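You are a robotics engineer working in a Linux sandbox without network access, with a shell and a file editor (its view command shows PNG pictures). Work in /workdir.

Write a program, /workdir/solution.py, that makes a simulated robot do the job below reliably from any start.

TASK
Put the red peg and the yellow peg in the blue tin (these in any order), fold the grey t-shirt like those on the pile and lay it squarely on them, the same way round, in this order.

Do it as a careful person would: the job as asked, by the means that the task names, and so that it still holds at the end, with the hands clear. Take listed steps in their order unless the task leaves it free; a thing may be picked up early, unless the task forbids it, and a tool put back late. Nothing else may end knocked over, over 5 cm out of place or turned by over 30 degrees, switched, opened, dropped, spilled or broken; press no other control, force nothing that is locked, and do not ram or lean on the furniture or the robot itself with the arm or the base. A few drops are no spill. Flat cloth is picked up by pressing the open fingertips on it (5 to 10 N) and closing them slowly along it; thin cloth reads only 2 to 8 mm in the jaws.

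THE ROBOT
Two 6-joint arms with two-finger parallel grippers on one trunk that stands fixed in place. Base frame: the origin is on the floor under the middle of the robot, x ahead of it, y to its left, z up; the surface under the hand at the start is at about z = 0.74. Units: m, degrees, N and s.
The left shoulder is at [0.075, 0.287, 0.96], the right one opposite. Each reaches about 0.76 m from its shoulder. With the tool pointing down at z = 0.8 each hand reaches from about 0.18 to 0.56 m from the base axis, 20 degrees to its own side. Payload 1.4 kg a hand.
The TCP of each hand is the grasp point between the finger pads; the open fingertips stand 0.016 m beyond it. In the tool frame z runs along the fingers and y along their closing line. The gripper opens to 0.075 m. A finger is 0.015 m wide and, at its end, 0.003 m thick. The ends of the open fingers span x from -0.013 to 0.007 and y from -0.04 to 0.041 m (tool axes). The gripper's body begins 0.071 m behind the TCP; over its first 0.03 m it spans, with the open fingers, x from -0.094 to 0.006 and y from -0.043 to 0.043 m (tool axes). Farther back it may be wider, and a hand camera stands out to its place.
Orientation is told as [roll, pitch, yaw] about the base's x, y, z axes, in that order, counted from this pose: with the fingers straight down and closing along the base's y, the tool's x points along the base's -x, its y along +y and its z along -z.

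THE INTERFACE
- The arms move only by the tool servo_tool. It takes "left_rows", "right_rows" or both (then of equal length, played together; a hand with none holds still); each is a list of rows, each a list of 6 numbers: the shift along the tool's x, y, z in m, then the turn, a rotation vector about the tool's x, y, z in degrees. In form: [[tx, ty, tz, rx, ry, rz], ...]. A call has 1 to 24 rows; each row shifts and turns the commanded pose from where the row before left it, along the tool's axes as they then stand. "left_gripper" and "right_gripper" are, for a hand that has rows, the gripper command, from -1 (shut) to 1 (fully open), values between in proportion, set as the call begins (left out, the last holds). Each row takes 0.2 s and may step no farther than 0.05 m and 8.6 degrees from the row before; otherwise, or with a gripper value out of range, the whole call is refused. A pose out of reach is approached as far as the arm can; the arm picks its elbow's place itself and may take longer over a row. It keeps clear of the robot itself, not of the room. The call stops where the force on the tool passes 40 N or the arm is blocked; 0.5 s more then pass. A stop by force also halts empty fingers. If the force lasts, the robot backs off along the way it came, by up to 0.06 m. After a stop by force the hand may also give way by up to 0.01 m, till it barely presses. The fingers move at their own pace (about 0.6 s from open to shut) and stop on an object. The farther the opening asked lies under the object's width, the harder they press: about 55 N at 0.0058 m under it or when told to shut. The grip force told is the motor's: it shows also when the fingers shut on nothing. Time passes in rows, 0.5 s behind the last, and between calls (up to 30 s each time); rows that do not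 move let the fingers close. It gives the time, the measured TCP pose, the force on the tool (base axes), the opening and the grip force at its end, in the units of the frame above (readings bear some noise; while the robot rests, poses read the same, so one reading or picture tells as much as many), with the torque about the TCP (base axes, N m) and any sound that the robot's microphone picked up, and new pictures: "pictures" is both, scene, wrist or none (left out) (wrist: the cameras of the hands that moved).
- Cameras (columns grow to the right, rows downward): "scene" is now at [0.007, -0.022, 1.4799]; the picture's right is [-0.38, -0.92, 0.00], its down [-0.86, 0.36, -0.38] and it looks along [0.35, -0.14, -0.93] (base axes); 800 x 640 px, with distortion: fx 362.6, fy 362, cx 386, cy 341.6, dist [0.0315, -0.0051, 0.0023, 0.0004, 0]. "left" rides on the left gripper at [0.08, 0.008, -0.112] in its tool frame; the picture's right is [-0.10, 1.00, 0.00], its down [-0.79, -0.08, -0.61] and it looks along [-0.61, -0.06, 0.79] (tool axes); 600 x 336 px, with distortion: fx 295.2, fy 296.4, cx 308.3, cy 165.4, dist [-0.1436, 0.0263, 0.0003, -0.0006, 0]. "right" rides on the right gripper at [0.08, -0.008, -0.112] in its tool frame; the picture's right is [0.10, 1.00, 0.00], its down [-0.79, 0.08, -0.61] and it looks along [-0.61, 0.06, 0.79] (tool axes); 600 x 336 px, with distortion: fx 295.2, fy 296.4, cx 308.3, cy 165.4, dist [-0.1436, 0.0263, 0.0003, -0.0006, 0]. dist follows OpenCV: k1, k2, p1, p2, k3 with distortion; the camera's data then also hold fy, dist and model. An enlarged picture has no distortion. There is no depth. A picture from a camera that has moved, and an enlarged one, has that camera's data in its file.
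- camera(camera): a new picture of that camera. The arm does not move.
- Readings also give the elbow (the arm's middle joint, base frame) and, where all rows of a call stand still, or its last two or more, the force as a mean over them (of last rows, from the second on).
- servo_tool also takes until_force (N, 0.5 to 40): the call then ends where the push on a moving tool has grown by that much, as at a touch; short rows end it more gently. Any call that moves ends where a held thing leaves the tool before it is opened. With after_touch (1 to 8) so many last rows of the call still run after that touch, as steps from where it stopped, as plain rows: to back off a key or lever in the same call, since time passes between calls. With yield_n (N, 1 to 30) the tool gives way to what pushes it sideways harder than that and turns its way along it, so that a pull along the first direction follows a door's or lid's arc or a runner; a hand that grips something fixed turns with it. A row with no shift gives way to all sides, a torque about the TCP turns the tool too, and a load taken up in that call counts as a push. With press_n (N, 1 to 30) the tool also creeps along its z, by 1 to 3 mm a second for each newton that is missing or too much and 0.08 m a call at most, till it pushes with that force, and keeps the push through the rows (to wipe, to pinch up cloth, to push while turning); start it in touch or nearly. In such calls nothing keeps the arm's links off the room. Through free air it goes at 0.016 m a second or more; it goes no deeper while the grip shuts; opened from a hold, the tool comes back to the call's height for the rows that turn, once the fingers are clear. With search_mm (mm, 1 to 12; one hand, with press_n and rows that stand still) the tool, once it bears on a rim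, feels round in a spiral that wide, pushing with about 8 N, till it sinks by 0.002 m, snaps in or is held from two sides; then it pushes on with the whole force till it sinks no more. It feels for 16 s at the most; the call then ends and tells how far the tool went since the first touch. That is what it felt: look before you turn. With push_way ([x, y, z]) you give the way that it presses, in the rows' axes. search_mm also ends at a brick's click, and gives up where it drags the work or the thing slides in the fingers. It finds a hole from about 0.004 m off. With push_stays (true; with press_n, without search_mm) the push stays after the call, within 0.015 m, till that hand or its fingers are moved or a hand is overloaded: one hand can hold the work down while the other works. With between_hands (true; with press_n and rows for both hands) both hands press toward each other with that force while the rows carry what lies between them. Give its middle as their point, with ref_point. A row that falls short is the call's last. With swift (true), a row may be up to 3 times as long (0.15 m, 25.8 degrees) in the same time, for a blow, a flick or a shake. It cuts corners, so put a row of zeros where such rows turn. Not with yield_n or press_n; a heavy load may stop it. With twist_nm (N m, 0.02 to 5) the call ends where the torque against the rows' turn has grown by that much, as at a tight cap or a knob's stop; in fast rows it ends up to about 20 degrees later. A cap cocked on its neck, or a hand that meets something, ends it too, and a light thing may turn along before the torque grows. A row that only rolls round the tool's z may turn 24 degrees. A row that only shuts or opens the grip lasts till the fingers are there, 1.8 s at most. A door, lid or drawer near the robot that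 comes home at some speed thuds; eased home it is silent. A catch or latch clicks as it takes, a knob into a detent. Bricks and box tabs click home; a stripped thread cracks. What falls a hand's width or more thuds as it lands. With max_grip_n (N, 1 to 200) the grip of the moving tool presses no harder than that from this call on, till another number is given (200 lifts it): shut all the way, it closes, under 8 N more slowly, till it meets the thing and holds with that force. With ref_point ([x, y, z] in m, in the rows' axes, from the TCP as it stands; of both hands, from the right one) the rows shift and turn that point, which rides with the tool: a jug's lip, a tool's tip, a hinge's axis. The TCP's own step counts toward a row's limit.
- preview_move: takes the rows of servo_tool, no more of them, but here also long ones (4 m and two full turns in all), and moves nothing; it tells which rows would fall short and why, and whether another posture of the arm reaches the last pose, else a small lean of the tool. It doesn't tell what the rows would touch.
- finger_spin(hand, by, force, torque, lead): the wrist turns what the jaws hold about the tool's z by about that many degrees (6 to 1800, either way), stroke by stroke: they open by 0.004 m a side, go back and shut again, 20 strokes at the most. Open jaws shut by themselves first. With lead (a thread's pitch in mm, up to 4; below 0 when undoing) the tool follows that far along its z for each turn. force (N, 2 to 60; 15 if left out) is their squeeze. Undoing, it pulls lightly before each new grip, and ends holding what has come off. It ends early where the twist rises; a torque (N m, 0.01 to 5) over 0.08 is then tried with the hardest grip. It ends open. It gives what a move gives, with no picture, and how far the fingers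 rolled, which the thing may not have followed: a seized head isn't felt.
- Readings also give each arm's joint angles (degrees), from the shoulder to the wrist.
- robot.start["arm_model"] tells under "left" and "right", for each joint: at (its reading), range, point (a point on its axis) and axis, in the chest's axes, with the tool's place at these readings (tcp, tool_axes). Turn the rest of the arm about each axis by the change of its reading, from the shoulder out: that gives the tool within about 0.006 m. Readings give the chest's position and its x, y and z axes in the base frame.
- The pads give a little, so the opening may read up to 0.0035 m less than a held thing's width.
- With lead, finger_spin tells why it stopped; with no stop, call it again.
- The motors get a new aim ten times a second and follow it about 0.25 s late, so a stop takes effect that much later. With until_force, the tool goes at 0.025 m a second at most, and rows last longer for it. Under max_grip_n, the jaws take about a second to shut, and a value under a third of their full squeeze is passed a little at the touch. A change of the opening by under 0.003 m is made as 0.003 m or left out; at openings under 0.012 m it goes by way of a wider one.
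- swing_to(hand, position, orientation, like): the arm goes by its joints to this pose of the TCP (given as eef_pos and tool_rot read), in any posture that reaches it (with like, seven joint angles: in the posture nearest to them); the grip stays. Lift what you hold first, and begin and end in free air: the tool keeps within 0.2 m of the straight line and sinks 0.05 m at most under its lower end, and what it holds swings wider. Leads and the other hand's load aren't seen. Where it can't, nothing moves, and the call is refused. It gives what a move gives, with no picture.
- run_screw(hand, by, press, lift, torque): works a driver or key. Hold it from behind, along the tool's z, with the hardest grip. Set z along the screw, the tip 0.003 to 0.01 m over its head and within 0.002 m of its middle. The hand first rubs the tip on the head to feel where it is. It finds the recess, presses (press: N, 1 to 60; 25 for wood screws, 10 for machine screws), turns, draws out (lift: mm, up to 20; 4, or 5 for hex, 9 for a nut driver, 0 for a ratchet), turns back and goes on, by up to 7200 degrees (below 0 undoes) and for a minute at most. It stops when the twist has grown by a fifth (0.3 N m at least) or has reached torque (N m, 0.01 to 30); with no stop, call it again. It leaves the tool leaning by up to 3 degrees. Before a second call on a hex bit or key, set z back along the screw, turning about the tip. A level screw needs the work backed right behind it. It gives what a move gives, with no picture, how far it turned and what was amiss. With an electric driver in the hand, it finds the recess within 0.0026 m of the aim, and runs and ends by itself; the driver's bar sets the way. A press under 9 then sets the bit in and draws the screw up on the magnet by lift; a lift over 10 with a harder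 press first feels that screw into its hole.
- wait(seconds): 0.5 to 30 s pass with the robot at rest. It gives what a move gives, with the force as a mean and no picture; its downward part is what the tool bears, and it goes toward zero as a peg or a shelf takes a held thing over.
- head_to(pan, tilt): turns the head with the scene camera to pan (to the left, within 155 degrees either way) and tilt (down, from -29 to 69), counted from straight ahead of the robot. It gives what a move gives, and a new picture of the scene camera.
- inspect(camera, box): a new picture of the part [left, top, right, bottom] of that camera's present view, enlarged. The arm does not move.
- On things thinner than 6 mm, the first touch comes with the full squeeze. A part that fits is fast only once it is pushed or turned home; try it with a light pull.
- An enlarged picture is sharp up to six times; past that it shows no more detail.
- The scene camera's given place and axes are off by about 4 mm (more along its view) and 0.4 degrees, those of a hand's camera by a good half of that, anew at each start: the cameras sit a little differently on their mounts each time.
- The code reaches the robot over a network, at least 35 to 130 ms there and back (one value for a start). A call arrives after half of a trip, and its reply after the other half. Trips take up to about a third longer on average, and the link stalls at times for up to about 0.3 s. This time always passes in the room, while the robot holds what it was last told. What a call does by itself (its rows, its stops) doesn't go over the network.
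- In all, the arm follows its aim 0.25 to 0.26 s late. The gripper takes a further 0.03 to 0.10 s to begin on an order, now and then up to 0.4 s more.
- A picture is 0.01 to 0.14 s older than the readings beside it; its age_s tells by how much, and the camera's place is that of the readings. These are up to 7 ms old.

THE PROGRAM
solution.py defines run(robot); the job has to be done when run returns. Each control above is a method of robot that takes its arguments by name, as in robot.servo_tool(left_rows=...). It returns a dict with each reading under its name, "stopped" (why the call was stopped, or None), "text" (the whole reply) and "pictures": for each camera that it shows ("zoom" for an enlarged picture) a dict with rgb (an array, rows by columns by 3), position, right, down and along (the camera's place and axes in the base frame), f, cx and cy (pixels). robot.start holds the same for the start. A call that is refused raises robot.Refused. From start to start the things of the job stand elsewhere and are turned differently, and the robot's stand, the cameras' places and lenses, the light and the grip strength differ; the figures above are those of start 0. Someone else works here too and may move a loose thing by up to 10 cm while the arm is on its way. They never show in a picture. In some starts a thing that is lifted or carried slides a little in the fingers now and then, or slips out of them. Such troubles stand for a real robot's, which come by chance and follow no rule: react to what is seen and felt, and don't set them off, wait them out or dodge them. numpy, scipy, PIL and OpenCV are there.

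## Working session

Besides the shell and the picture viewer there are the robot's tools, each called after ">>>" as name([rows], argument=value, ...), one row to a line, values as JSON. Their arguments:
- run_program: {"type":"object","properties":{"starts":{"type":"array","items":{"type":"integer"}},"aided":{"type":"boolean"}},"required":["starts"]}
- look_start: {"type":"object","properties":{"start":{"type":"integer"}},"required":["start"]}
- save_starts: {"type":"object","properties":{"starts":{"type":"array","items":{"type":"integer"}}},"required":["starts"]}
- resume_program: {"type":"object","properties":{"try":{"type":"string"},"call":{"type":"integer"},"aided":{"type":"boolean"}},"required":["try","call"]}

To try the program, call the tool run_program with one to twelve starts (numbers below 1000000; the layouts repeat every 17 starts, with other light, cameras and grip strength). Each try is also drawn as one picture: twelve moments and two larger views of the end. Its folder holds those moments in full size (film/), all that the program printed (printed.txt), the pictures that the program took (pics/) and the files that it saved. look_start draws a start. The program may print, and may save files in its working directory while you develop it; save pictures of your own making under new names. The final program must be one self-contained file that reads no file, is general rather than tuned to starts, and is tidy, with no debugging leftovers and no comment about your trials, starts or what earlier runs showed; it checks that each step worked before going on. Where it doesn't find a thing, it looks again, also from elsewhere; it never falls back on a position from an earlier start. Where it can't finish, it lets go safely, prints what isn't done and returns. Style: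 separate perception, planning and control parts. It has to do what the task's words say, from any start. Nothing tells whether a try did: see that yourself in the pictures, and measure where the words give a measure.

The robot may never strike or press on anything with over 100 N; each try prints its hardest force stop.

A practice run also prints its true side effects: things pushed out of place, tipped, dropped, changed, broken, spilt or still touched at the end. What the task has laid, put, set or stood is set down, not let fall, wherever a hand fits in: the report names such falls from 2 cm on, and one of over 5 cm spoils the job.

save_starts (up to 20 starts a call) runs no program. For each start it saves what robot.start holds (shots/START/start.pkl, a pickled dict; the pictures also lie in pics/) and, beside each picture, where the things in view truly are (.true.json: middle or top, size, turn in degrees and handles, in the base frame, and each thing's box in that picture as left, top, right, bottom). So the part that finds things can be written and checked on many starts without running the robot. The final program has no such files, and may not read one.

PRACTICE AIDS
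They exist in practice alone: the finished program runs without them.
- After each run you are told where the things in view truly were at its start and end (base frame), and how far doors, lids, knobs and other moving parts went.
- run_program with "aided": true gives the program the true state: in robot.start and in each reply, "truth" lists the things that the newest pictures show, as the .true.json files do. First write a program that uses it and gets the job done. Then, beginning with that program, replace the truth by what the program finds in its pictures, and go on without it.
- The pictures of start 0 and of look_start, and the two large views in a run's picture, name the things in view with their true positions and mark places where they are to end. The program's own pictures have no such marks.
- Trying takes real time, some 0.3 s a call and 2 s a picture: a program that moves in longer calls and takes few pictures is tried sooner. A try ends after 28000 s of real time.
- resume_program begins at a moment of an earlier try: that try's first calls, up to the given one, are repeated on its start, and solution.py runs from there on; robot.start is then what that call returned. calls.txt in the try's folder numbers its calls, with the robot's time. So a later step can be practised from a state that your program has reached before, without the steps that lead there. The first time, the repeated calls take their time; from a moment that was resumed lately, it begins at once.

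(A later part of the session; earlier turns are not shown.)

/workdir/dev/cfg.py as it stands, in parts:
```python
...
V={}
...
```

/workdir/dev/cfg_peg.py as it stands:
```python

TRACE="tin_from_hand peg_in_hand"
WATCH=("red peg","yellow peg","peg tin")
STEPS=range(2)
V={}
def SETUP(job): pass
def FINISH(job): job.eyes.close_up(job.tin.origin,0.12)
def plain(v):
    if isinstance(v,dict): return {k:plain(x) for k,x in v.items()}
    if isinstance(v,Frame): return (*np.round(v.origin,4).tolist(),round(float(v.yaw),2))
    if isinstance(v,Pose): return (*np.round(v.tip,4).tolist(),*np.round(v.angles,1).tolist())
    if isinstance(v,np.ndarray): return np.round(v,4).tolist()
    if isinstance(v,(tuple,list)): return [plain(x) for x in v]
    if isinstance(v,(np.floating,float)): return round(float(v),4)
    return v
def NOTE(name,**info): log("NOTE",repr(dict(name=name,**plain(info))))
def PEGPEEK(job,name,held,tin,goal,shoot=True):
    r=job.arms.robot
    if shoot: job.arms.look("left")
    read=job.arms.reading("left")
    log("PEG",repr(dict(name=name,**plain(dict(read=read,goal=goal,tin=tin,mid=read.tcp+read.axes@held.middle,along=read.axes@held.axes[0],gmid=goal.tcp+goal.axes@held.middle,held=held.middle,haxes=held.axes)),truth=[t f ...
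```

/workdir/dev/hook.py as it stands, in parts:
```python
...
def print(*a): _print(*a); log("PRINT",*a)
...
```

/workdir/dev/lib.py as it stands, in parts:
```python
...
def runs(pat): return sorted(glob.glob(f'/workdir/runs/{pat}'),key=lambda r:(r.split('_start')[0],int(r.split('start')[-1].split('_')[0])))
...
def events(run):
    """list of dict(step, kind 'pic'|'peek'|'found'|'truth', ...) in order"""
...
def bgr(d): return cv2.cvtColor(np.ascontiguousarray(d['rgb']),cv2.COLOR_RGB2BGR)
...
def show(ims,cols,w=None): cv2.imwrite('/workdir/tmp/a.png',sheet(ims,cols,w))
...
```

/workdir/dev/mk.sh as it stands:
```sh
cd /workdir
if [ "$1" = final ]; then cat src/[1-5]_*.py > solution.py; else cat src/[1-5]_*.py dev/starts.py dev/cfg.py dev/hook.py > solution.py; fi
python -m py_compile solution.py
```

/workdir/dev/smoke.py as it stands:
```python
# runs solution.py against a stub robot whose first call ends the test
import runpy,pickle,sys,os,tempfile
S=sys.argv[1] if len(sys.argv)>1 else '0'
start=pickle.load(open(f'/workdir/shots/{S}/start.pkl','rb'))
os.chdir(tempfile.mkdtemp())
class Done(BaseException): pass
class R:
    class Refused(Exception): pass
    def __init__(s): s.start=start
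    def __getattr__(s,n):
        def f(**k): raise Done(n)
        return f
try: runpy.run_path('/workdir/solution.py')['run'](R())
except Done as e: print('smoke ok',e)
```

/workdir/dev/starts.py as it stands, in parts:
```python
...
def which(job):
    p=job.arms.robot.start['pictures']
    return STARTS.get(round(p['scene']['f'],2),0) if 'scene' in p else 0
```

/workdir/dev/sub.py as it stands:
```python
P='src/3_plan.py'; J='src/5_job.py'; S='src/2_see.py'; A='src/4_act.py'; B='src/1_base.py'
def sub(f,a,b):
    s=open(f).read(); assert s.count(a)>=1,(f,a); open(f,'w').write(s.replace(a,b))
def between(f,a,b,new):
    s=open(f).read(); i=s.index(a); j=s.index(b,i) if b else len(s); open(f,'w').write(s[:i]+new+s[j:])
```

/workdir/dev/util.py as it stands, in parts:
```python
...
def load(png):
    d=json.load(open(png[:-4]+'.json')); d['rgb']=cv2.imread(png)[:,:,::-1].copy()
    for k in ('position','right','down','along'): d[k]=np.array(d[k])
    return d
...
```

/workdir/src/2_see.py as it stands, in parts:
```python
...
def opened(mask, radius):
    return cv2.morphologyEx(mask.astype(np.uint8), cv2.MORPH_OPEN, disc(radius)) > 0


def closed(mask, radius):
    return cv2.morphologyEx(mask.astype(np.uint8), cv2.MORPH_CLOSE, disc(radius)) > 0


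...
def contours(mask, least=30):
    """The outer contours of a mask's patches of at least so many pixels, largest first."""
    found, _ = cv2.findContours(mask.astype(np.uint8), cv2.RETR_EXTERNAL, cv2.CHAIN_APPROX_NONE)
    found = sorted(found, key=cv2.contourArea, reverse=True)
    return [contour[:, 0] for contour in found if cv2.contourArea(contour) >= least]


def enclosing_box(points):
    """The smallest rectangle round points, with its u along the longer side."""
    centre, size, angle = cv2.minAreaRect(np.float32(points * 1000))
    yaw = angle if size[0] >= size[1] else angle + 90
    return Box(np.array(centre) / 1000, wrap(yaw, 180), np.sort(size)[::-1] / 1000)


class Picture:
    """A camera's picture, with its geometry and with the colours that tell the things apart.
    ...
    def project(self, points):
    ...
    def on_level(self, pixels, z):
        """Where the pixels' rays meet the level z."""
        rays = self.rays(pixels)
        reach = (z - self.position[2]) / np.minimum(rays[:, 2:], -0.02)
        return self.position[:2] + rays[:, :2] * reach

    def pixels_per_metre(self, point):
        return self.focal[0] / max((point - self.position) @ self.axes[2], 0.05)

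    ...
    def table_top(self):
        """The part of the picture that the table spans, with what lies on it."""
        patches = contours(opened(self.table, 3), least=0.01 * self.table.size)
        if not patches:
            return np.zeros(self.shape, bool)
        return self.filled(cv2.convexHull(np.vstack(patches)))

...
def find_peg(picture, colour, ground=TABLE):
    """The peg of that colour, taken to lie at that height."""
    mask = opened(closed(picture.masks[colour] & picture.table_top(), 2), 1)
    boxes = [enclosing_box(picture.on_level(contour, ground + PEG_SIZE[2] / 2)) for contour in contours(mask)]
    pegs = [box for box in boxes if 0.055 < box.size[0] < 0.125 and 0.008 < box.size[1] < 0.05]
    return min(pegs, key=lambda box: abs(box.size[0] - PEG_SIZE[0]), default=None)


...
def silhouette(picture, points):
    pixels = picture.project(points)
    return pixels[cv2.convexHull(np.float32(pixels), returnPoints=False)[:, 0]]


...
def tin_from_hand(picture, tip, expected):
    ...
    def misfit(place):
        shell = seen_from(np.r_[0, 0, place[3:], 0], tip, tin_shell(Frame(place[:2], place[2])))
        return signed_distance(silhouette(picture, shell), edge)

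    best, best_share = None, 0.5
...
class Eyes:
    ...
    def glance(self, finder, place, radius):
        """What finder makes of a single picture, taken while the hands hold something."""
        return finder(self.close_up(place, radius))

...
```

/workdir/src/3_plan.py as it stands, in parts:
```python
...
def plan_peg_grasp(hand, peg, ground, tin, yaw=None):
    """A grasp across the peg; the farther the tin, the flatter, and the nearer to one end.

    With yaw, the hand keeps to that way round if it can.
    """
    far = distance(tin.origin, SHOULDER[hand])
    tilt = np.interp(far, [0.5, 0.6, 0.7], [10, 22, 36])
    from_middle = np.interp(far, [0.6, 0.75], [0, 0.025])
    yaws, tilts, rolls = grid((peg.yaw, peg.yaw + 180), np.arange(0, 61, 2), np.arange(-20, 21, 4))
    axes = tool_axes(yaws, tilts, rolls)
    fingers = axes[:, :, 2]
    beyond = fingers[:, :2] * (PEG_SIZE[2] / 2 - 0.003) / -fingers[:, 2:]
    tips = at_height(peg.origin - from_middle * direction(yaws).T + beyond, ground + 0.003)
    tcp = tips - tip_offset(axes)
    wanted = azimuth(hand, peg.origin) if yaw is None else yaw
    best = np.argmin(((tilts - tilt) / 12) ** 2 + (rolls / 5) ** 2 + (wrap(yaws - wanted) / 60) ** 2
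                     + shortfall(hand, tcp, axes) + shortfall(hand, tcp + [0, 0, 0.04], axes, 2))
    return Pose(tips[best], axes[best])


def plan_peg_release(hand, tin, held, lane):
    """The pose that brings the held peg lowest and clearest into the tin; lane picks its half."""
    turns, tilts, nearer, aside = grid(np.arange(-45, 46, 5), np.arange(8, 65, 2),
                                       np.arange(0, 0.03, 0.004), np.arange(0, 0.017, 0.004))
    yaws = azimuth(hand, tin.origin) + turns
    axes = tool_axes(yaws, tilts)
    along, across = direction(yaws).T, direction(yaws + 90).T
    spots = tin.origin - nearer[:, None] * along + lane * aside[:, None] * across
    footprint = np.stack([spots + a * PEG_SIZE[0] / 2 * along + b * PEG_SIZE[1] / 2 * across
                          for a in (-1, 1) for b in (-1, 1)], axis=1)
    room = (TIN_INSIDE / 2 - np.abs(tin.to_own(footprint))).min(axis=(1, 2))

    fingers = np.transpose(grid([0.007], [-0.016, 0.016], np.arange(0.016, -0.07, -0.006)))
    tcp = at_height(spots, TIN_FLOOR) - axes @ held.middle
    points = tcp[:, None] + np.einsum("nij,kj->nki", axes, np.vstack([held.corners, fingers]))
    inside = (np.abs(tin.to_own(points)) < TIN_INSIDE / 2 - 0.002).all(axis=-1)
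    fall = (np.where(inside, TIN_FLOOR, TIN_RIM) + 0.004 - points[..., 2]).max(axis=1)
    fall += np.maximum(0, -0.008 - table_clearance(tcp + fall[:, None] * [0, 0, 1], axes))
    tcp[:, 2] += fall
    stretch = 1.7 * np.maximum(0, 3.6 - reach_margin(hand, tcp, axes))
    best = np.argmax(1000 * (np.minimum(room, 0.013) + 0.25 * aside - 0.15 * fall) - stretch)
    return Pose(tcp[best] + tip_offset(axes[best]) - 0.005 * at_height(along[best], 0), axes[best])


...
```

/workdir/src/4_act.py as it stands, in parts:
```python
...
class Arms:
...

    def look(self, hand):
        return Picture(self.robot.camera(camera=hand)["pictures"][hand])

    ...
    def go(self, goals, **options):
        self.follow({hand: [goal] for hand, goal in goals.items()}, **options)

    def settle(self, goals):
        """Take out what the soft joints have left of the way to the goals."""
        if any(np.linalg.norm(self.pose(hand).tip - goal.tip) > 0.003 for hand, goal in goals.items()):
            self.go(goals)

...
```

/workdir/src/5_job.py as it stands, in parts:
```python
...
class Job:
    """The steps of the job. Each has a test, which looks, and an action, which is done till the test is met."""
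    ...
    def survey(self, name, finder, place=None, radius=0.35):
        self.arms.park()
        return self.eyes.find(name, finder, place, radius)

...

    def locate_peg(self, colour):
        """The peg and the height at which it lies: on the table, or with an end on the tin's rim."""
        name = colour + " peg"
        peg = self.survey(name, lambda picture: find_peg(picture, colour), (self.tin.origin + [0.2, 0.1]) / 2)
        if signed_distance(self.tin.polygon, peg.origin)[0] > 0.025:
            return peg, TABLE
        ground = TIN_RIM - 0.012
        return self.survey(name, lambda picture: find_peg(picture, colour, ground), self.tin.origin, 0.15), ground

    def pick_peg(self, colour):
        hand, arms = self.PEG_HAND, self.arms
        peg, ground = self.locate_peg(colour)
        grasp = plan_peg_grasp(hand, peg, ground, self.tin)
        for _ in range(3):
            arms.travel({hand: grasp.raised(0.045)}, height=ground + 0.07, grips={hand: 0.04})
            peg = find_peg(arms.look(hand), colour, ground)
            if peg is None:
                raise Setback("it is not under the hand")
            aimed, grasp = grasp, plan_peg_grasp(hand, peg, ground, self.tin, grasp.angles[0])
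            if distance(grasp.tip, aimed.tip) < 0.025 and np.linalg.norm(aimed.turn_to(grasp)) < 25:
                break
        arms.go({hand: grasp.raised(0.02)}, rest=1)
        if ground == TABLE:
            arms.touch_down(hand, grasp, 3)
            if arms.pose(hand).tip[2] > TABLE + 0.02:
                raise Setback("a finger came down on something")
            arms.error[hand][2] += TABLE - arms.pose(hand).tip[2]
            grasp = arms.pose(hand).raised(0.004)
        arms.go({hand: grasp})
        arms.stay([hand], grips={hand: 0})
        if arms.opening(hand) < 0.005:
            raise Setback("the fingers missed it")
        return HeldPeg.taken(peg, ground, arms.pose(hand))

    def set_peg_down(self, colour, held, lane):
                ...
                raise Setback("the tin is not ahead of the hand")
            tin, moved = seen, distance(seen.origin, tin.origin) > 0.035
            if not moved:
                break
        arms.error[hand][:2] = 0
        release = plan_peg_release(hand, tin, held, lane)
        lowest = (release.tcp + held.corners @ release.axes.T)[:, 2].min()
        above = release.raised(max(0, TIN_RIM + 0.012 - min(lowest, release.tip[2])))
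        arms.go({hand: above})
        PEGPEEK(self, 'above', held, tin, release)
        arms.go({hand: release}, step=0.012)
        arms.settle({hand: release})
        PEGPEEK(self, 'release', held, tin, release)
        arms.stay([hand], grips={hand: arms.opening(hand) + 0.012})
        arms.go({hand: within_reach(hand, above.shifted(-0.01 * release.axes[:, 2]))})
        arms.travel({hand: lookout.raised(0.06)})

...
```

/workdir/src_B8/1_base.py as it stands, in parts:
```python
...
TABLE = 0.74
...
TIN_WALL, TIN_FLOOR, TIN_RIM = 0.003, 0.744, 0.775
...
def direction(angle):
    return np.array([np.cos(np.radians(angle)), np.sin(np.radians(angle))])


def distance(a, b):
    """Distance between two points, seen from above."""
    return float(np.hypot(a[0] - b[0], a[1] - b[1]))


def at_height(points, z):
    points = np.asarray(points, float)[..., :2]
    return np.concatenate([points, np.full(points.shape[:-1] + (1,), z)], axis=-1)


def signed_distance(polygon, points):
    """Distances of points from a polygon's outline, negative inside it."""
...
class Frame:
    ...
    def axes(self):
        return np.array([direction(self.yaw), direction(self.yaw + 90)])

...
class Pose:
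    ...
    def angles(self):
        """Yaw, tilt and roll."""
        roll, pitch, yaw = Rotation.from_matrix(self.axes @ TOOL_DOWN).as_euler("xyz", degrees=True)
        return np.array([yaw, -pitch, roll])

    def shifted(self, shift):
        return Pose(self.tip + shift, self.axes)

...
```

```bash
cd /workdir && for s in 3 12 16; do grep -v "^PEG\|camer\| T \|   >" runs/052_start$s/log.txt | sed -n 18,36p | cut -c1-120; echo; done
```

```text
 13   18.0 servo l1 [0.315 0.134 0.744] [-83.  22.   0.] F[1. 0. 0.] w16.1 g52 
 14   23.0 servo l20 [0.582 0.303 0.823] [-6. 26. -0.] F[-4.  0.  0.] w16.1 g52 
      d l[-0.  3.  4.]
 16   24.8 servo l4 [0.672 0.309 0.807] [-0. 29.  0.] F[-4. -0.  4.] w16.1 g52 
      d l[5. 1. 3.]
 21   26.1 wait 
 23   27.3 wait 
 25   28.4 wait 
 27   29.6 servo l3 [0.666 0.307 0.768] [-0. 28.  0.] F[-0.  0.  1.] w16.1 g52 
      d l[-1. -1.  4.]
 28   30.4 servo l1 [0.666 0.308 0.759] [-0. 28.  0.] F[-3. -0. -0.] w16.1 g52 
      d l[-1. -0. -5.]
 30   31.4 servo l1 [0.667 0.309 0.76 ] [-1. 28.  0.] F[ 4. -0.  1.] w28.1 g0 
 31   32.7 servo l3 [0.666 0.309 0.809] [-0. 29.  0.] F[ 1.  1. -3.] w28.1 g0 
      d l[ 3.  1. -3.]
 32   35.5 servo l11 [0.579 0.302 0.881] [-5. 25.  0.] F[5. 0. 0.] w28.1 g0 
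      d l[-3.  2.  2.]
 33   39.6 servo l18 [0.254 0.426 0.984] [20. 11.  0.] F[1. 0. 0.] w28.1 g0 
      d l[ 4.  6. -1.]

 13   20.6 servo l20 [0.58  0.24  0.822] [-24.  25.   0.] F[-4. -0.  0.] w15.3 g54 
      d l[1. 1. 3.]
 15   22.7 servo l5 [0.68  0.219 0.807] [-25.  33.   0.] F[ 4.  0. -1.] w15.3 g54 
      d l[-1. -1. -3.]
 20   24.1 wait 
 22   25.3 wait 
 24   26.5 wait 
 26   27.8 servo l3 [0.679 0.22  0.775] [-24.  34.   0.] F[-0.  0.  1.] w15.3 g54 
      d l[-2.  0.  4.]
 27   28.6 servo l1 [0.683 0.219 0.771] [-24.  34.  -0.] F[-6.  1.  1.] w15.3 g54 
      d l[ 2. -1.  0.]
 29   29.6 servo l1 [0.684 0.219 0.771] [-24.  34.   0.] F[-4.  0.  0.] w27.3 g0 
 30   30.8 servo l2 [0.681 0.221 0.814] [-24.  35.   0.] F[-2. -0.  0.] w27.3 g0 
      d l[ 5. -1. -4.]
 31   33.6 servo l11 [0.578 0.237 0.881] [-23.  25.  -2.] F[ 4.  0. -0.] w27.3 g0 
      d l[-1. -2.  2.]
 32   37.8 servo l18 [0.252 0.42  0.988] [19. 11.  1.] F[1. 1. 1.] w27.3 g0 
      d l[2. 0. 3.]
 33    0.0 inspe pic:zoom 

 13   20.0 servo l20 [0.557 0.15  0.819] [16. 15. -1.] F[-4.  2. -0.] w16.2 g57 
      d l[ 0.  0. -1.]
 15   21.4 servo l3 [0.612 0.179 0.802] [18. 22. -0.] F[-5.  1. -0.] w16.2 g57 
      d l[-2.  0. -1.]
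 20   22.7 wait 
 22   23.8 wait 
 24   24.9 wait 
 26   26.3 servo l4 [0.607 0.182 0.77 ] [16. 20.  1.] F[-3.  0. 10.] w16.2 g57 
      d l[-8.  3.  6.]
 27   27.0 servo l1 [0.614 0.179 0.762] [16. 22.  0.] F[-1. -0.  3.] w16.2 g57 
      d l[-1.  0. -2.]
 29   28.1 servo l1 [0.623 0.177 0.758] [16. 23. -0.] F[-4.  1.  2.] w28.1 g0 
 30   29.2 servo l3 [0.615 0.178 0.81 ] [16. 23. -1.] F[-1.  1. -1.] w28.1 g0 
      d l[ 4.  0. -2.]
 31   32.0 servo l11 [0.557 0.15  0.881] [16. 15.  1.] F[ 2. -0.  0.] w28.1 g0 
      d l[0. 0. 0.]
 32   36.1 servo l18 [0.25  0.419 0.99 ] [21.  9.  0.] F[2. 0. 1.] w28.1 g0 
      d l[ 0. -1.  5.]
 33    0.0 inspe pic:zoom 
```

```bash
cd /workdir && cat > tmp/e.py <<'E'
exec(open('dev/sub.py').read())
sub(S,"        return signed_distance(silhouette(picture, shell), edge)\n","        return signed_distance(silhouette(picture, shell), edge) + 1.5     # the pixels lie inside its edge\n")
sub(P," - 0.005 * at_height(along[best], 0), axes[best])",", axes[best])")
sub(A,'''    def look(self, hand):
''','''    def come_to_rest(self):
        """The soft arms swing on after a move, and the readings don't show it."""
        self.reply = self.robot.wait(seconds=0.5)

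    def look(self, hand):
        self.come_to_rest()
''')
sub(J,"        arms.go({hand: above})\n","        arms.go({hand: above}, step=0.015)\n        arms.come_to_rest()\n        arms.settle({hand: above})\n")
E
python tmp/e.py
cat > tmp/v.py <<'E'
exec(open('/workdir/dev/lib.py').read())
ev=[e for e in events('runs/051_start11') if e['step']=='1' and e['cam'] in('zoom','scene')][-8:]
ims=[]
for e in ev:
    d=load(e['file']); p=Picture(d); a=bgr(d)
    mask = opened(closed(p.masks['yellow'] & p.table_top(), 2), 1)
    print(e['cam'],[enclosing_box(p.on_level(c,0.748)).size for c in contours(mask)],p.masks['yellow'].sum())
    a[p.masks['yellow']]=(255,0,255)
    c=p.project(np.array([0.73,0.19,0.76])).astype(int); h=int(0.12*p.pixels_per_metre(np.array([0.73,0.19,0.76])))
    ims.append(cv2.resize(a[max(0,c[1]-h):c[1]+h,max(0,c[0]-h):c[0]+h],(350,350)))
show(ims,4,350)
E
python tmp/v.py
```

```text
zoom [array([0.111, 0.022])] 5650
zoom [array([0.05, 0.01]), array([0.046, 0.007]), array([0.042, 0.007])] 573
scene [] 38
scene [] 31
scene [array([0.042, 0.006])] 67
scene [] 25
zoom [array([0.11 , 0.022])] 2443
zoom [array([0.111, 0.022])] 5558
```

View /workdir/tmp/a.png

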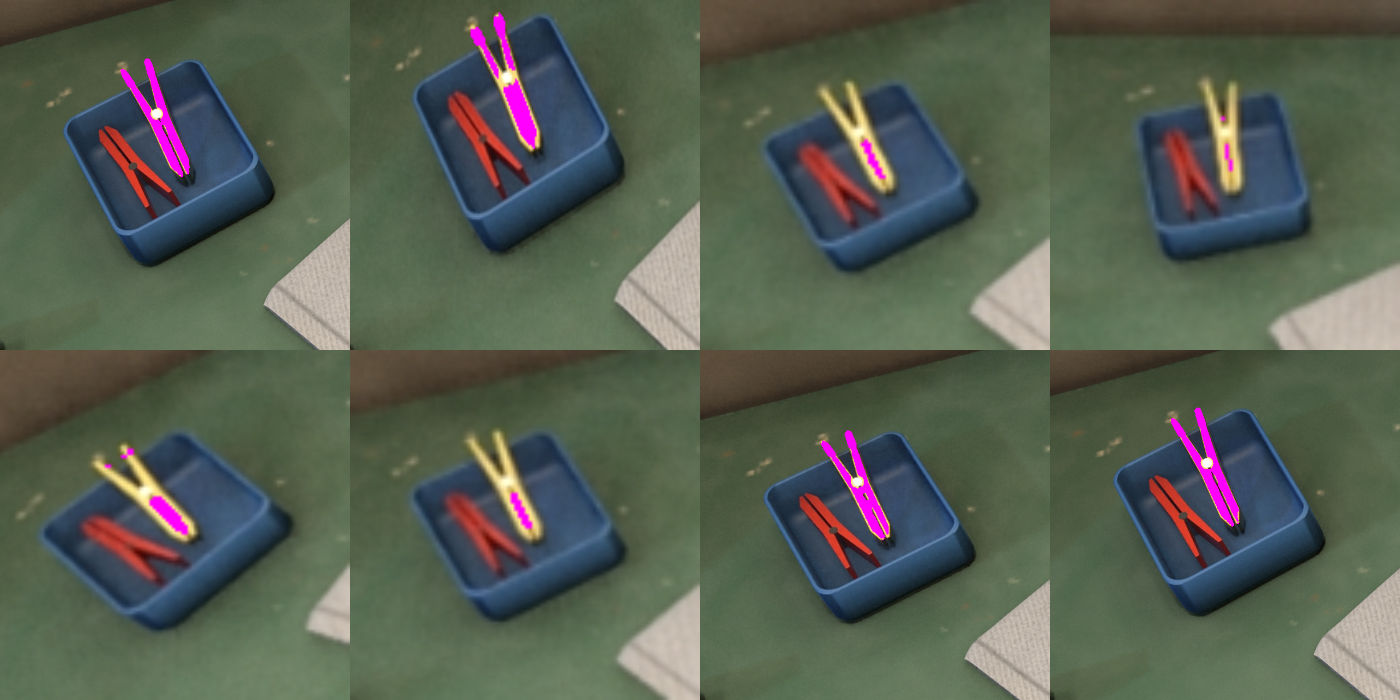

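```bash
cd /workdir && cat > tmp/e.py <<'E'
exec(open('dev/sub.py').read())
between(J,"    def locate_peg(self, colour):","    def pick_peg(",'''    def locate_peg(self, colour):
        """The peg and the height at which it lies: with an end on the tin's rim, or on the table."""
        ground = TIN_RIM - 0.012
        peg = self.eyes.glance(lambda picture: find_peg(picture, colour, ground), self.tin.origin, 0.15)
        if peg is not None and signed_distance(self.tin.polygon, peg.origin)[0] < 0.005:
            return peg, ground
        between = (self.tin.origin + [0.2, 0.1]) / 2
        return self.survey(colour + " peg", lambda picture: find_peg(picture, colour), between), TABLE

''')
sub(S,'''    mask = opened(closed(picture.masks[colour] & picture.table_top(), 2), 1)
''','''    mask = opened(closed(picture.masks[colour] & picture.table_top(), 4), 1)
''')
E
python tmp/e.py
cp dev/cfg_peg.py dev/cfg.py; cat >> dev/cfg.py <<'E'
FORCE={22:0.026,19:0.024,15:0.026,4:0.026,9:-0.022,6:-0.024}
_ppr=plan_peg_release
def plan_peg_release(hand,tin,held,lane):
    p=_ppr(hand,tin,held,lane)
    return p.shifted(at_height(V.get("bias",0)*direction(p.angles[0]),0))
_spd=Job.set_peg_down
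def spd(self,*a):
    try: return _spd(self,*a)
    finally: V["bias"]=0
Job.set_peg_down=spd
def SETUP(job): V["bias"]=FORCE.get(which(job),0)
E
sh dev/mk.sh; python dev/smoke.py 7
cat > tmp/v.py <<'E'
exec(open('/workdir/dev/lib.py').read())
import json
bad=0
for r in runs('051_start*')+runs('050_start*'):
    for e in events(r):
        if e['step'] in '01' and e['cam']=='zoom' or (e['step'] in '01' and e['cam']=='left' and not e['found']):
            p=Picture(load(e['file']))
            for c in ('red','yellow'):
                f=lambda k:[b for b in [enclosing_box(p.on_level(c_, TABLE+0.008)) for c_ in contours(opened(closed(p.masks[c] & p.table_top(), k), 1))] if 0.055 < b.size[0] < 0.125 and 0.008 < b.size[1] < 0.05]
                a,b=f(2),f(4)
                if len(a)!=len(b) or (a and distance(a[0].origin,b[0].origin)>0.002): print(e['file'],c,[x.size for x in a],[x.size for x in b])
E
timeout 500 python tmp/v.py
```

```text
smoke ok servo_tool
/workdir/runs/051_start2/pics/047_left.png yellow [array([0.077, 0.009])] [array([0.078, 0.029])]
/workdir/runs/051_start3/pics/048_left.png yellow [] [array([0.057, 0.012])]
/workdir/runs/051_start8/pics/054_left.png yellow [array([0.085, 0.016])] []
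/workdir/runs/051_start10/pics/018_left.png red [array([0.118, 0.014]), array([0.116, 0.012])] [array([0.125, 0.036])]
/workdir/runs/051_start11/pics/069_zoom.png yellow [] [array([0.057, 0.011])]
/workdir/runs/051_start11/pics/076_zoom.png yellow [] [array([0.055, 0.011])]
/workdir/runs/051_start16/pics/021_left.png red [array([0.102, 0.032])] [array([0.096, 0.044])]
```

>>> run_program(starts=[22,19,15,4,9,6,8,11,16,1,3,2], aided=true)

```text
start 22: the program ran to its end; ended at 102 s after 84 calls; force stops 2, the hardest at 40 N; side effects: none; picture: runs/053_start22/film.png
truly, at the start (base frame, m): red peg middle [0.237, 0.036, 0.748], turned -25.0 degrees; peg tin top [0.586, 0.18, 0.744], turned -97.0 degrees; yellow peg middle [0.376, 0.063, 0.748], turned -90.0 degrees; grey t-shirt middle [0.444, -0.18, 0.742], its own corners (two of the hem, then the upper outer ends) [[0.184, -0.362, 0.742], [0.184, 0.002, 0.743], [0.571, 0.095, 0.743], [0.571, -0.455, 0.743]], the middle of its top edge [0.668, -0.18, 0.742], 100% lying open; hessian middle [0.332, 0.334, 0.759], its own corners [[0.314, 0.443, 0.743], [0.346, 0.346, 0.743], [0.417, 0.236, 0.743], [0.229, 0.319, 0.743]], 35% lying open; blue tin middle [0.586, 0.18, 0.757], turned -97.0 degrees; short fence middle [0.53, 0.37, 0.758], turned -90.0 degrees; short fence middle [0.58, 0.37, 0.758], turned -90.0 degrees; folded grey t-shirt middle [0.39, -0.578, 0.771], turned -89.0 degrees; folded grey t-shirt middle [0.4, -0.586, 0.75], turned -92.0 degrees
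truly, at the end (base frame, m): red peg middle [0.552, 0.199, 0.769], turned -5.0 degrees; peg tin top [0.573, 0.183, 0.744], turned -96.0 degrees; yellow peg middle [0.574, 0.165, 0.752], turned 6.0 degrees; grey t-shirt middle [0.444, -0.18, 0.742], its own corners (two of the hem, then the upper outer ends) [[0.184, -0.362, 0.742], [0.184, 0.002, 0.743], [0.571, 0.095, 0.743], [0.571, -0.455, 0.743]], the middle of its top edge [0.668, -0.18, 0.742], 100% lying open; hessian middle [0.332, 0.334, 0.759], its own corners [[0.314, 0.443, 0.743], [0.346, 0.346, 0.743], [0.417, 0.236, 0.743], [0.229, 0.319, 0.743]], 35% lying open; short fence middle [0.53, 0.37, 0.758], turned -90.0 degrees; folded grey t-shirt middle [0.39, -0.578, 0.771], turned -89.0 degrees; folded grey t-shirt middle [0.4, -0.586, 0.75], turned -92.0 degrees; long fence middle [0.495, 0.635, 0.759], turned -90.0 degrees; short fence middle [0.58, 0.37, 0.758], turned -90.0 degrees; long fence middle [0.545, 0.635, 0.758], turned -90.0 degrees
While trying to put the red peg in the tin: a move was stopped (stopped in row 2 (left hand): the force on the tool passed its limit at 40 N (the readings are from after the stop); the commanded pose is now the measured one).

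start 19: the program ran to its end; ended at 78 s after 64 calls; force stops 0; side effects: red peg was let fall 4 cm into its place; picture: runs/053_start19/film.png
truly, at the start (base frame, m): red peg middle [0.373, 0.106, 0.748], turned -114.0 degrees; peg tin top [0.744, 0.129, 0.744], turned -102.0 degrees; yellow peg middle [0.466, 0.129, 0.748], turned -73.0 degrees; grey t-shirt middle [0.494, -0.13, 0.742], its own corners (two of the hem, then the upper outer ends) [[0.234, -0.312, 0.742], [0.234, 0.052, 0.743], [0.621, 0.145, 0.743], [0.621, -0.405, 0.743]], the middle of its top edge [0.718, -0.13, 0.742], 100% lying open; hessian middle [0.382, 0.384, 0.759], its own corners [[0.364, 0.493, 0.743], [0.396, 0.396, 0.743], [0.467, 0.286, 0.743], [0.279, 0.369, 0.743]], 35% lying open; short fence middle [0.58, 0.42, 0.758], turned -90.0 degrees; short fence middle [0.63, 0.42, 0.758], turned -90.0 degrees
truly, at the end (base frame, m): red peg middle [0.75, 0.149, 0.752], turned -49.0 degrees; peg tin top [0.739, 0.13, 0.744], turned -101.0 degrees; yellow peg middle [0.731, 0.115, 0.752], turned -28.0 degrees; grey t-shirt middle [0.494, -0.13, 0.742], its own corners (two of the hem, then the upper outer ends) [[0.234, -0.312, 0.742], [0.234, 0.052, 0.743], [0.621, 0.145, 0.743], [0.621, -0.405, 0.743]], the middle of its top edge [0.718, -0.13, 0.742], 100% lying open; hessian middle [0.382, 0.384, 0.759], its own corners [[0.364, 0.493, 0.743], [0.396, 0.396, 0.743], [0.467, 0.286, 0.743], [0.279, 0.369, 0.743]], 35% lying open; folded grey t-shirt middle [0.404, -0.501, 0.771], turned -93.0 degrees; folded grey t-shirt middle [0.413, -0.512, 0.75], turned -96.0 degrees; short fence middle [0.58, 0.42, 0.758], turned -90.0 degrees; short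 fence middle [0.63, 0.42, 0.758], turned -90.0 degrees

start 15: the program ran to its end; ended at 69 s after 57 calls; force stops 0; side effects: none; picture: runs/053_start15/film.png
truly, at the start (base frame, m): red peg middle [0.365, 0.068, 0.748], turned -105.0 degrees; peg tin top [0.695, 0.151, 0.744], turned -92.0 degrees; yellow peg middle [0.456, 0.092, 0.748], turned -76.0 degrees; grey t-shirt middle [0.494, -0.18, 0.742], its own corners (two of the hem, then the upper outer ends) [[0.234, -0.362, 0.742], [0.234, 0.002, 0.743], [0.621, 0.095, 0.743], [0.621, -0.455, 0.743]], the middle of its top edge [0.718, -0.18, 0.742], 100% lying open; hessian middle [0.382, 0.334, 0.759], its own corners [[0.364, 0.443, 0.743], [0.396, 0.346, 0.743], [0.467, 0.236, 0.743], [0.279, 0.319, 0.743]], 35% lying open; short fence middle [0.58, 0.37, 0.758], turned -90.0 degrees
truly, at the end (base frame, m): red peg middle [0.684, 0.169, 0.752], turned -22.0 degrees; peg tin top [0.684, 0.152, 0.744], turned -90.0 degrees; yellow peg middle [0.69, 0.133, 0.752], turned -11.0 degrees; grey t-shirt middle [0.494, -0.18, 0.742], its own corners (two of the hem, then the upper outer ends) [[0.234, -0.362, 0.742], [0.234, 0.002, 0.743], [0.621, 0.095, 0.743], [0.621, -0.455, 0.743]], the middle of its top edge [0.718, -0.18, 0.742], 100% lying open; hessian middle [0.382, 0.334, 0.759], its own corners [[0.364, 0.443, 0.743], [0.396, 0.346, 0.743], [0.467, 0.236, 0.743], [0.279, 0.319, 0.743]], 35% lying open; folded grey t-shirt middle [0.401, -0.567, 0.771], turned -90.0 degrees; folded grey t-shirt middle [0.411, -0.575, 0.75], turned -92.0 degrees; short fence middle [0.58, 0.37, 0.758], turned -90.0 degrees; long fence middle [0.545, 0.635, 0.759], turned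 -90.0 degrees
While trying to put the red peg in the tin: the left hand did not get where it was sent.

start 4: the program ran to its end; ended at 74 s after 59 calls; force stops 0; side effects: none; picture: runs/053_start4/film.png
truly, at the start (base frame, m): red peg middle [0.332, 0.068, 0.748], turned -30.0 degrees; peg tin top [0.622, 0.171, 0.744], turned -95.0 degrees; yellow peg middle [0.44, 0.09, 0.748], turned -89.0 degrees; grey t-shirt middle [0.444, -0.18, 0.742], its own corners (two of the hem, then the upper outer ends) [[0.184, -0.362, 0.742], [0.184, 0.002, 0.743], [0.571, 0.095, 0.743], [0.571, -0.455, 0.743]], the middle of its top edge [0.668, -0.18, 0.742], 100% lying open; hessian middle [0.332, 0.334, 0.759], its own corners [[0.314, 0.443, 0.743], [0.346, 0.346, 0.743], [0.417, 0.236, 0.743], [0.229, 0.319, 0.743]], 35% lying open; blue tin middle [0.622, 0.171, 0.757], turned -95.0 degrees; short fence middle [0.53, 0.37, 0.758], turned -90.0 degrees; short fence middle [0.58, 0.37, 0.758], turned -90.0 degrees
truly, at the end (base frame, m): red peg middle [0.618, 0.181, 0.752], turned -6.0 degrees; peg tin top [0.622, 0.171, 0.744], turned -95.0 degrees; yellow peg middle [0.627, 0.153, 0.752], turned -6.0 degrees; grey t-shirt middle [0.444, -0.18, 0.742], its own corners (two of the hem, then the upper outer ends) [[0.184, -0.362, 0.742], [0.184, 0.002, 0.743], [0.571, 0.095, 0.743], [0.571, -0.455, 0.743]], the middle of its top edge [0.668, -0.18, 0.742], 100% lying open; hessian middle [0.332, 0.334, 0.759], its own corners [[0.314, 0.443, 0.743], [0.346, 0.346, 0.743], [0.417, 0.236, 0.743], [0.229, 0.319, 0.743]], 35% lying open; short fence middle [0.53, 0.37, 0.758], turned -90.0 degrees; folded grey t-shirt middle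 [0.384, -0.571, 0.771], turned -89.0 degrees; folded grey t-shirt middle [0.393, -0.578, 0.75], turned -92.0 degrees; long fence middle [0.495, 0.635, 0.759], turned -90.0 degrees; short fence middle [0.58, 0.37, 0.758], turned -90.0 degrees; long fence middle [0.545, 0.635, 0.758], turned -90.0 degrees
While trying to put the red peg in the tin: the left hand did not get where it was sent.

start 9: the program ran to its end; ended at 73 s after 61 calls; force stops 0; side effects: none; picture: runs/053_start9/film.png
truly, at the start (base frame, m): red peg middle [0.312, 0.053, 0.748], turned -75.0 degrees; peg tin top [0.662, 0.122, 0.744], turned -90.0 degrees; yellow peg middle [0.45, 0.089, 0.748], turned -84.0 degrees; grey t-shirt middle [0.444, -0.18, 0.742], its own corners (two of the hem, then the upper outer ends) [[0.184, -0.362, 0.742], [0.184, 0.002, 0.743], [0.571, 0.095, 0.743], [0.571, -0.455, 0.743]], the middle of its top edge [0.668, -0.18, 0.742], 100% lying open; hessian middle [0.332, 0.334, 0.759], its own corners [[0.314, 0.443, 0.743], [0.346, 0.346, 0.743], [0.417, 0.236, 0.743], [0.229, 0.319, 0.743]], 35% lying open; long fence middle [0.495, 0.635, 0.759], turned -90.0 degrees; short fence middle [0.53, 0.37, 0.758], turned -90.0 degrees; long fence middle [0.545, 0.635, 0.758], turned -90.0 degrees; short fence middle [0.58, 0.37, 0.758], turned -90.0 degrees; casting frame leaflet middle [0.734, 0.555, 0.873], turned -90.0 degrees; folded grey t-shirt middle [0.304, -0.494, 0.771], turned -85.0 degrees; folded grey t-shirt middle [0.317, -0.498, 0.75], turned -88.0 degrees
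truly, at the end (base frame, m): red peg middle [0.646, 0.142, 0.767], turned -3.0 degrees; peg tin top [0.662, 0.122, 0.744], turned -90.0 degrees; yellow peg middle [0.668, 0.109, 0.752], turned 0.0 degrees; grey t-shirt middle [0.444, -0.18, 0.742], its own corners (two of the hem, then the upper outer ends) [[0.184, -0.362, 0.742], [0.184, 0.002, 0.743], [0.571, 0.095, 0.743], [0.571, -0.455, 0.743]], the middle of its top edge [0.668, -0.18, 0.742], 100% lying open; hessian middle [0.332, 0.334, 0.759], its own corners [[0.314, 0.443, 0.743], [0.346, 0.346, 0.743], [0.417, 0.236, 0.743], [0.229, 0.319, 0.743]], 35% lying open; folded grey t-shirt middle [0.304, -0.494, 0.771], turned -85.0 degrees; folded grey t-shirt middle [0.317, -0.498, 0.75], turned -88.0 degrees; short fence middle [0.53, 0.37, 0.758], turned -90.0 degrees; long fence middle [0.495, 0.635, 0.759], turned -90.0 degrees; short fence middle [0.58, 0.37, 0.758], turned -90.0 degrees; long fence middle [0.545, 0.635, 0.758], turned -90.0 degrees

start 6: the program ran to its end; ended at 84 s after 68 calls; force stops 0; side effects: none; picture: runs/053_start6/film.png
truly, at the start (base frame, m): red peg middle [0.344, 0.055, 0.748], turned -80.0 degrees; peg tin top [0.644, 0.169, 0.744], turned -77.0 degrees; yellow peg middle [0.417, 0.078, 0.748], turned -73.0 degrees; grey t-shirt middle [0.444, -0.18, 0.742], its own corners (two of the hem, then the upper outer ends) [[0.184, -0.362, 0.742], [0.184, 0.002, 0.743], [0.571, 0.095, 0.743], [0.571, -0.455, 0.743]], the middle of its top edge [0.668, -0.18, 0.742], 100% lying open; hessian middle [0.332, 0.334, 0.759], its own corners [[0.314, 0.443, 0.743], [0.346, 0.346, 0.743], [0.417, 0.236, 0.743], [0.229, 0.319, 0.743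]], 35% lying open; short fence middle [0.53, 0.37, 0.758], turned -90.0 degrees; blue tin middle [0.644, 0.169, 0.757], turned -77.0 degrees; short fence middle [0.58, 0.37, 0.758], turned -90.0 degrees
truly, at the end (base frame, m): red peg middle [0.615, 0.195, 0.767], turned 18.0 degrees; peg tin top [0.636, 0.17, 0.744], turned -76.0 degrees; yellow peg middle [0.628, 0.162, 0.752], turned 13.0 degrees; grey t-shirt middle [0.444, -0.18, 0.742], its own corners (two of the hem, then the upper outer ends) [[0.184, -0.362, 0.742], [0.184, 0.002, 0.743], [0.571, 0.095, 0.743], [0.571, -0.455, 0.743]], the middle of its top edge [0.668, -0.18, 0.742], 100% lying open; hessian middle [0.332, 0.334, 0.759], its own corners [[0.314, 0.443, 0.743], [0.346, 0.346, 0.743], [0.417, 0.236, 0.743], [0.229, 0.319, 0.743]], 35% lying open; folded grey t-shirt middle [0.33, -0.547, 0.771], turned -104.0 degrees; folded grey t-shirt middle [0.338, -0.56, 0.75], turned -107.0 degrees; short fence middle [0.53, 0.37, 0.758], turned -90.0 degrees; short fence middle [0.58, 0.37, 0.758], turned -90.0 degrees; long fence middle [0.495, 0.635, 0.759], turned -90.0 degrees; long fence middle [0.545, 0.635, 0.758], turned -90.0 degrees

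start 8: the program ran to its end; ended at 82 s after 69 calls; force stops 0; side effects: red peg was let fall 4 cm into its place; yellow peg was let fall 2 cm into its place; picture: runs/053_start8/film.png
truly, at the start (base frame, m): red peg middle [0.429, 0.123, 0.748], turned -99.0 degrees; peg tin top [0.797, 0.155, 0.744], turned -57.0 degrees; yellow peg middle [0.501, 0.135, 0.748], turned -89.0 degrees; grey t-shirt middle [0.544, -0.13, 0.742], its own corners (two of the hem, then the upper outer ends) [[0.284, -0.312, 0.742], [0.284, 0.052, 0.743], [0.671, 0.145, 0.743], [0.671, -0.405, 0.743]], the middle of its top edge [0.768, -0.13, 0.742], 100% lying open; hessian middle [0.432, 0.384, 0.759], its own corners [[0.414, 0.493, 0.743], [0.446, 0.396, 0.743], [0.517, 0.286, 0.743], [0.329, 0.369, 0.743]], 35% lying open
truly, at the end (base frame, m): red peg middle [0.799, 0.17, 0.752], turned -14.0 degrees; peg tin top [0.797, 0.155, 0.744], turned -57.0 degrees; yellow peg middle [0.794, 0.148, 0.752], turned -11.0 degrees; grey t-shirt middle [0.544, -0.13, 0.742], its own corners (two of the hem, then the upper outer ends) [[0.284, -0.312, 0.742], [0.284, 0.052, 0.743], [0.671, 0.145, 0.743], [0.671, -0.405, 0.743]], the middle of its top edge [0.768, -0.13, 0.742], 100% lying open; hessian middle [0.432, 0.384, 0.759], its own corners [[0.414, 0.493, 0.743], [0.446, 0.396, 0.743], [0.517, 0.286, 0.743], [0.329, 0.369, 0.743]], 35% lying open; folded grey t-shirt middle [0.411, -0.484, 0.771], turned -96.0 degrees; folded grey t-shirt middle [0.419, -0.498, 0.75], turned -98.0 degrees

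start 11: the program ran to its end; ended at 79 s after 63 calls; force stops 0; side effects: red peg was let fall 2 cm into its place; picture: runs/053_start11/film.png
truly, at the start (base frame, m): red peg middle [0.355, 0.135, 0.748], turned -117.0 degrees; peg tin top [0.729, 0.19, 0.744], turned -74.0 degrees; yellow peg middle [0.467, 0.122, 0.748], turned -110.0 degrees; grey t-shirt middle [0.494, -0.13, 0.742], its own corners (two of the hem, then the upper outer ends) [[0.234, -0.312, 0.742], [0.234, 0.052, 0.743], [0.621, 0.145, 0.743], [0.621, -0.405, 0.743]], the middle of its top edge [0.718, -0.13, 0.742], 100% lying open; hessian middle [0.382, 0.384, 0.759], its own corners [[0.364, 0.493, 0.743], [0.396, 0.396, 0.743], [0.467, 0.286, 0.743], [0.279, 0.369, 0.743]], 35% lying open; short fence middle [0.58, 0.42, 0.758], turned -90.0 degrees; blue tin middle [0.729, 0.19, 0.757], turned -74.0 degrees; short fence middle [0.63, 0.42, 0.758], turned -90.0 degrees
truly, at the end (base frame, m): red peg middle [0.734, 0.215, 0.752], turned -144.0 degrees; peg tin top [0.729, 0.19, 0.744], turned -74.0 degrees; yellow peg middle [0.733, 0.173, 0.752], turned 21.0 degrees; grey t-shirt middle [0.494, -0.13, 0.742], its own corners (two of the hem, then the upper outer ends) [[0.234, -0.312, 0.742], [0.234, 0.052, 0.743], [0.621, 0.145, 0.743], [0.621, -0.405, 0.743]], the middle of its top edge [0.718, -0.13, 0.742], 100% lying open; hessian middle [0.382, 0.384, 0.759], its own corners [[0.364, 0.493, 0.743], [0.396, 0.396, 0.743], [0.467, 0.286, 0.743], [0.279, 0.369, 0.743]], 35% lying open; folded grey t-shirt middle [0.38, -0.502, 0.771], turned -96.0 degrees; folded grey t-shirt middle [0.389, -0.516, 0.75], turned -99.0 degrees; short fence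 middle [0.58, 0.42, 0.758], turned -90.0 degrees

start 16: the program ran to its end; ended at 74 s after 64 calls; force stops 1, the hardest at 40 N; side effects: none; picture: runs/053_start16/film.png
truly, at the start (base frame, m): red peg middle [0.305, 0.068, 0.748], turned -100.0 degrees; peg tin top [0.618, 0.17, 0.744], turned -74.0 degrees; yellow peg middle [0.429, 0.077, 0.748], turned -94.0 degrees; grey t-shirt middle [0.444, -0.18, 0.742], its own corners (two of the hem, then the upper outer ends) [[0.184, -0.362, 0.742], [0.184, 0.002, 0.743], [0.571, 0.095, 0.743], [0.571, -0.455, 0.743]], the middle of its top edge [0.668, -0.18, 0.742], 100% lying open; hessian middle [0.332, 0.334, 0.759], its own corners [[0.314, 0.443, 0.743], [0.346, 0.346, 0.743], [0.417, 0.236, 0.743], [0.229, 0.319, 0.743]], 35% lying open; blue tin middle [0.618, 0.17, 0.757], turned -74.0 degrees
truly, at the end (base frame, m): red peg middle [0.603, 0.181, 0.752], turned 15.0 degrees; peg tin top [0.595, 0.173, 0.744], turned -75.0 degrees; yellow peg middle [0.614, 0.16, 0.767], turned 17.0 degrees; grey t-shirt middle [0.444, -0.18, 0.742], its own corners (two of the hem, then the upper outer ends) [[0.184, -0.362, 0.742], [0.184, 0.002, 0.743], [0.571, 0.095, 0.743], [0.571, -0.455, 0.743]], the middle of its top edge [0.668, -0.18, 0.742], 100% lying open; hessian middle [0.332, 0.334, 0.759], its own corners [[0.314, 0.443, 0.743], [0.346, 0.346, 0.743], [0.417, 0.236, 0.743], [0.229, 0.319, 0.743]], 35% lying open; short fence middle [0.53, 0.37, 0.758], turned -90.0 degrees; folded grey t-shirt middle [0.383, -0.576, 0.771], turned -83.0 degrees; folded grey t-shirt middle [0.397, -0.578, 0.75], turned -86.0 degrees; short fence middle [0.58, 0.37, 0.758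], turned -90.0 degrees; long fence middle [0.495, 0.635, 0.759], turned -90.0 degrees; long fence middle [0.545, 0.635, 0.758], turned -90.0 degrees
While trying to put the red peg in the tin: a move was stopped (stopped in row 6 (left hand): the force on the tool passed its limit at 40 N (the readings are from after the stop); the commanded pose is now the measured one).

start 1: the program ran to its end; ended at 75 s after 62 calls; force stops 0; side effects: none; picture: runs/053_start1/film.png
truly, at the start (base frame, m): red peg middle [0.329, 0.105, 0.748], turned 145.0 degrees; peg tin top [0.618, 0.217, 0.744], turned -102.0 degrees; yellow peg middle [0.476, 0.113, 0.748], turned -65.0 degrees; grey t-shirt middle [0.494, -0.13, 0.742], its own corners (two of the hem, then the upper outer ends) [[0.234, -0.312, 0.742], [0.234, 0.052, 0.743], [0.621, 0.145, 0.743], [0.621, -0.405, 0.743]], the middle of its top edge [0.718, -0.13, 0.742], 100% lying open; hessian middle [0.382, 0.384, 0.759], its own corners [[0.364, 0.493, 0.743], [0.396, 0.396, 0.743], [0.467, 0.286, 0.743], [0.279, 0.369, 0.743]], 35% lying open; long fence middle [0.545, 0.685, 0.759], turned -90.0 degrees; short fence middle [0.58, 0.42, 0.758], turned -90.0 degrees; long fence middle [0.595, 0.685, 0.758], turned -90.0 degrees; short fence middle [0.63, 0.42, 0.758], turned -90.0 degrees
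truly, at the end (base frame, m): red peg middle [0.622, 0.234, 0.752], turned 175.0 degrees; peg tin top [0.615, 0.217, 0.744], turned -102.0 degrees; yellow peg middle [0.607, 0.202, 0.752], turned -14.0 degrees; grey t-shirt middle [0.494, -0.13, 0.742], its own corners (two of the hem, then the upper outer ends) [[0.234, -0.312, 0.742], [0.234, 0.052, 0.743], [0.621, 0.145, 0.743], [0.621, -0.405, 0.743]], the middle of its top edge [0.718, -0.13, 0.742], 100% lying open; hessian middle [0.382, 0.384, 0.759], its own corners [[0.364, 0.493, 0.743], [0.396, 0.396, 0.743], [0.467, 0.286, 0.743], [0.279, 0.369, 0.743]], 35% lying open; folded grey t-shirt middle [0.389, -0.505, 0.771], turned -81.0 degrees; folded grey t-shirt middle [0.403, -0.504, 0.75], turned -83.0 degrees; short fence middle [0.58, 0.42, 0.758], turned -90.0 degrees

start 3: the program ran to its end; ended at 76 s after 62 calls; force stops 0; side effects: none; picture: runs/053_start3/film.png
truly, at the start (base frame, m): red peg middle [0.313, 0.151, 0.748], turned -85.0 degrees; peg tin top [0.655, 0.287, 0.744], turned -95.0 degrees; yellow peg middle [0.406, 0.149, 0.748], turned -92.0 degrees; grey t-shirt middle [0.444, -0.08, 0.742], its own corners (two of the hem, then the upper outer ends) [[0.184, -0.262, 0.742], [0.184, 0.102, 0.743], [0.571, 0.195, 0.743], [0.571, -0.355, 0.743]], the middle of its top edge [0.668, -0.08, 0.742], 100% lying open; hessian middle [0.332, 0.434, 0.759], its own corners [[0.314, 0.543, 0.743], [0.346, 0.446, 0.743], [0.417, 0.336, 0.743], [0.229, 0.419, 0.743]], 35% lying open; short fence middle [0.53, 0.47, 0.758], turned -90.0 degrees; blue tin middle [0.655, 0.287, 0.757], turned -95.0 degrees; short fence middle [0.58, 0.47, 0.758], turned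 -90.0 degrees
truly, at the end (base frame, m): red peg middle [0.656, 0.309, 0.752], turned 9.0 degrees; peg tin top [0.654, 0.287, 0.744], turned -95.0 degrees; yellow peg middle [0.659, 0.281, 0.752], turned 15.0 degrees; grey t-shirt middle [0.444, -0.08, 0.742], its own corners (two of the hem, then the upper outer ends) [[0.184, -0.262, 0.742], [0.184, 0.102, 0.743], [0.571, 0.195, 0.743], [0.571, -0.355, 0.743]], the middle of its top edge [0.668, -0.08, 0.742], 100% lying open; hessian middle [0.332, 0.434, 0.759], its own corners [[0.314, 0.543, 0.743], [0.346, 0.446, 0.743], [0.417, 0.336, 0.743], [0.229, 0.419, 0.743]], 35% lying open; folded grey t-shirt middle [0.34, -0.455, 0.771], turned -88.0 degrees; folded grey t-shirt middle [0.349, -0.461, 0.75], turned -91.0 degrees; short fence middle [0.53, 0.47, 0.758], turned -90.0 degrees; short fence middle [0.58, 0.47, 0.758], turned -90.0 degrees

start 2: the program ran to its end; ended at 74 s after 63 calls; force stops 0; side effects: none; picture: runs/053_start2/film.png
truly, at the start (base frame, m): red peg middle [0.373, 0.106, 0.748], turned -114.0 degrees; peg tin top [0.744, 0.129, 0.744], turned -102.0 degrees; yellow peg middle [0.466, 0.129, 0.748], turned -73.0 degrees; grey t-shirt middle [0.494, -0.13, 0.742], its own corners (two of the hem, then the upper outer ends) [[0.234, -0.312, 0.742], [0.234, 0.052, 0.743], [0.621, 0.145, 0.743], [0.621, -0.405, 0.743]], the middle of its top edge [0.718, -0.13, 0.742], 100% lying open; hessian middle [0.382, 0.384, 0.759], its own corners [[0.364, 0.493, 0.743], [0.396, 0.396, 0.743], [0.467, 0.286, 0.743], [0.279, 0.369, 0.743]], 35% lying open; folded grey t-shirt middle [0.404, -0.501, 0.771], turned -93.0 degrees
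truly, at the end (base frame, m): red peg middle [0.75, 0.15, 0.752], turned -4.0 degrees; peg tin top [0.744, 0.129, 0.744], turned -102.0 degrees; yellow peg middle [0.74, 0.118, 0.752], turned -15.0 degrees; grey t-shirt middle [0.494, -0.13, 0.742], its own corners (two of the hem, then the upper outer ends) [[0.234, -0.312, 0.742], [0.234, 0.052, 0.743], [0.621, 0.145, 0.743], [0.621, -0.405, 0.743]], the middle of its top edge [0.718, -0.13, 0.742], 100% lying open; hessian middle [0.382, 0.384, 0.759], its own corners [[0.364, 0.493, 0.743], [0.396, 0.396, 0.743], [0.467, 0.286, 0.743], [0.279, 0.369, 0.743]], 35% lying open; folded grey t-shirt middle [0.404, -0.501, 0.771], turned -93.0 degrees; folded grey t-shirt middle [0.413, -0.512, 0.75], turned -96.0 degrees; short fence middle [0.58, 0.42, 0.758], turned -90.0 degrees; short fence middle [0.63, 0.42, 0.758], turned -90.0 degrees
```

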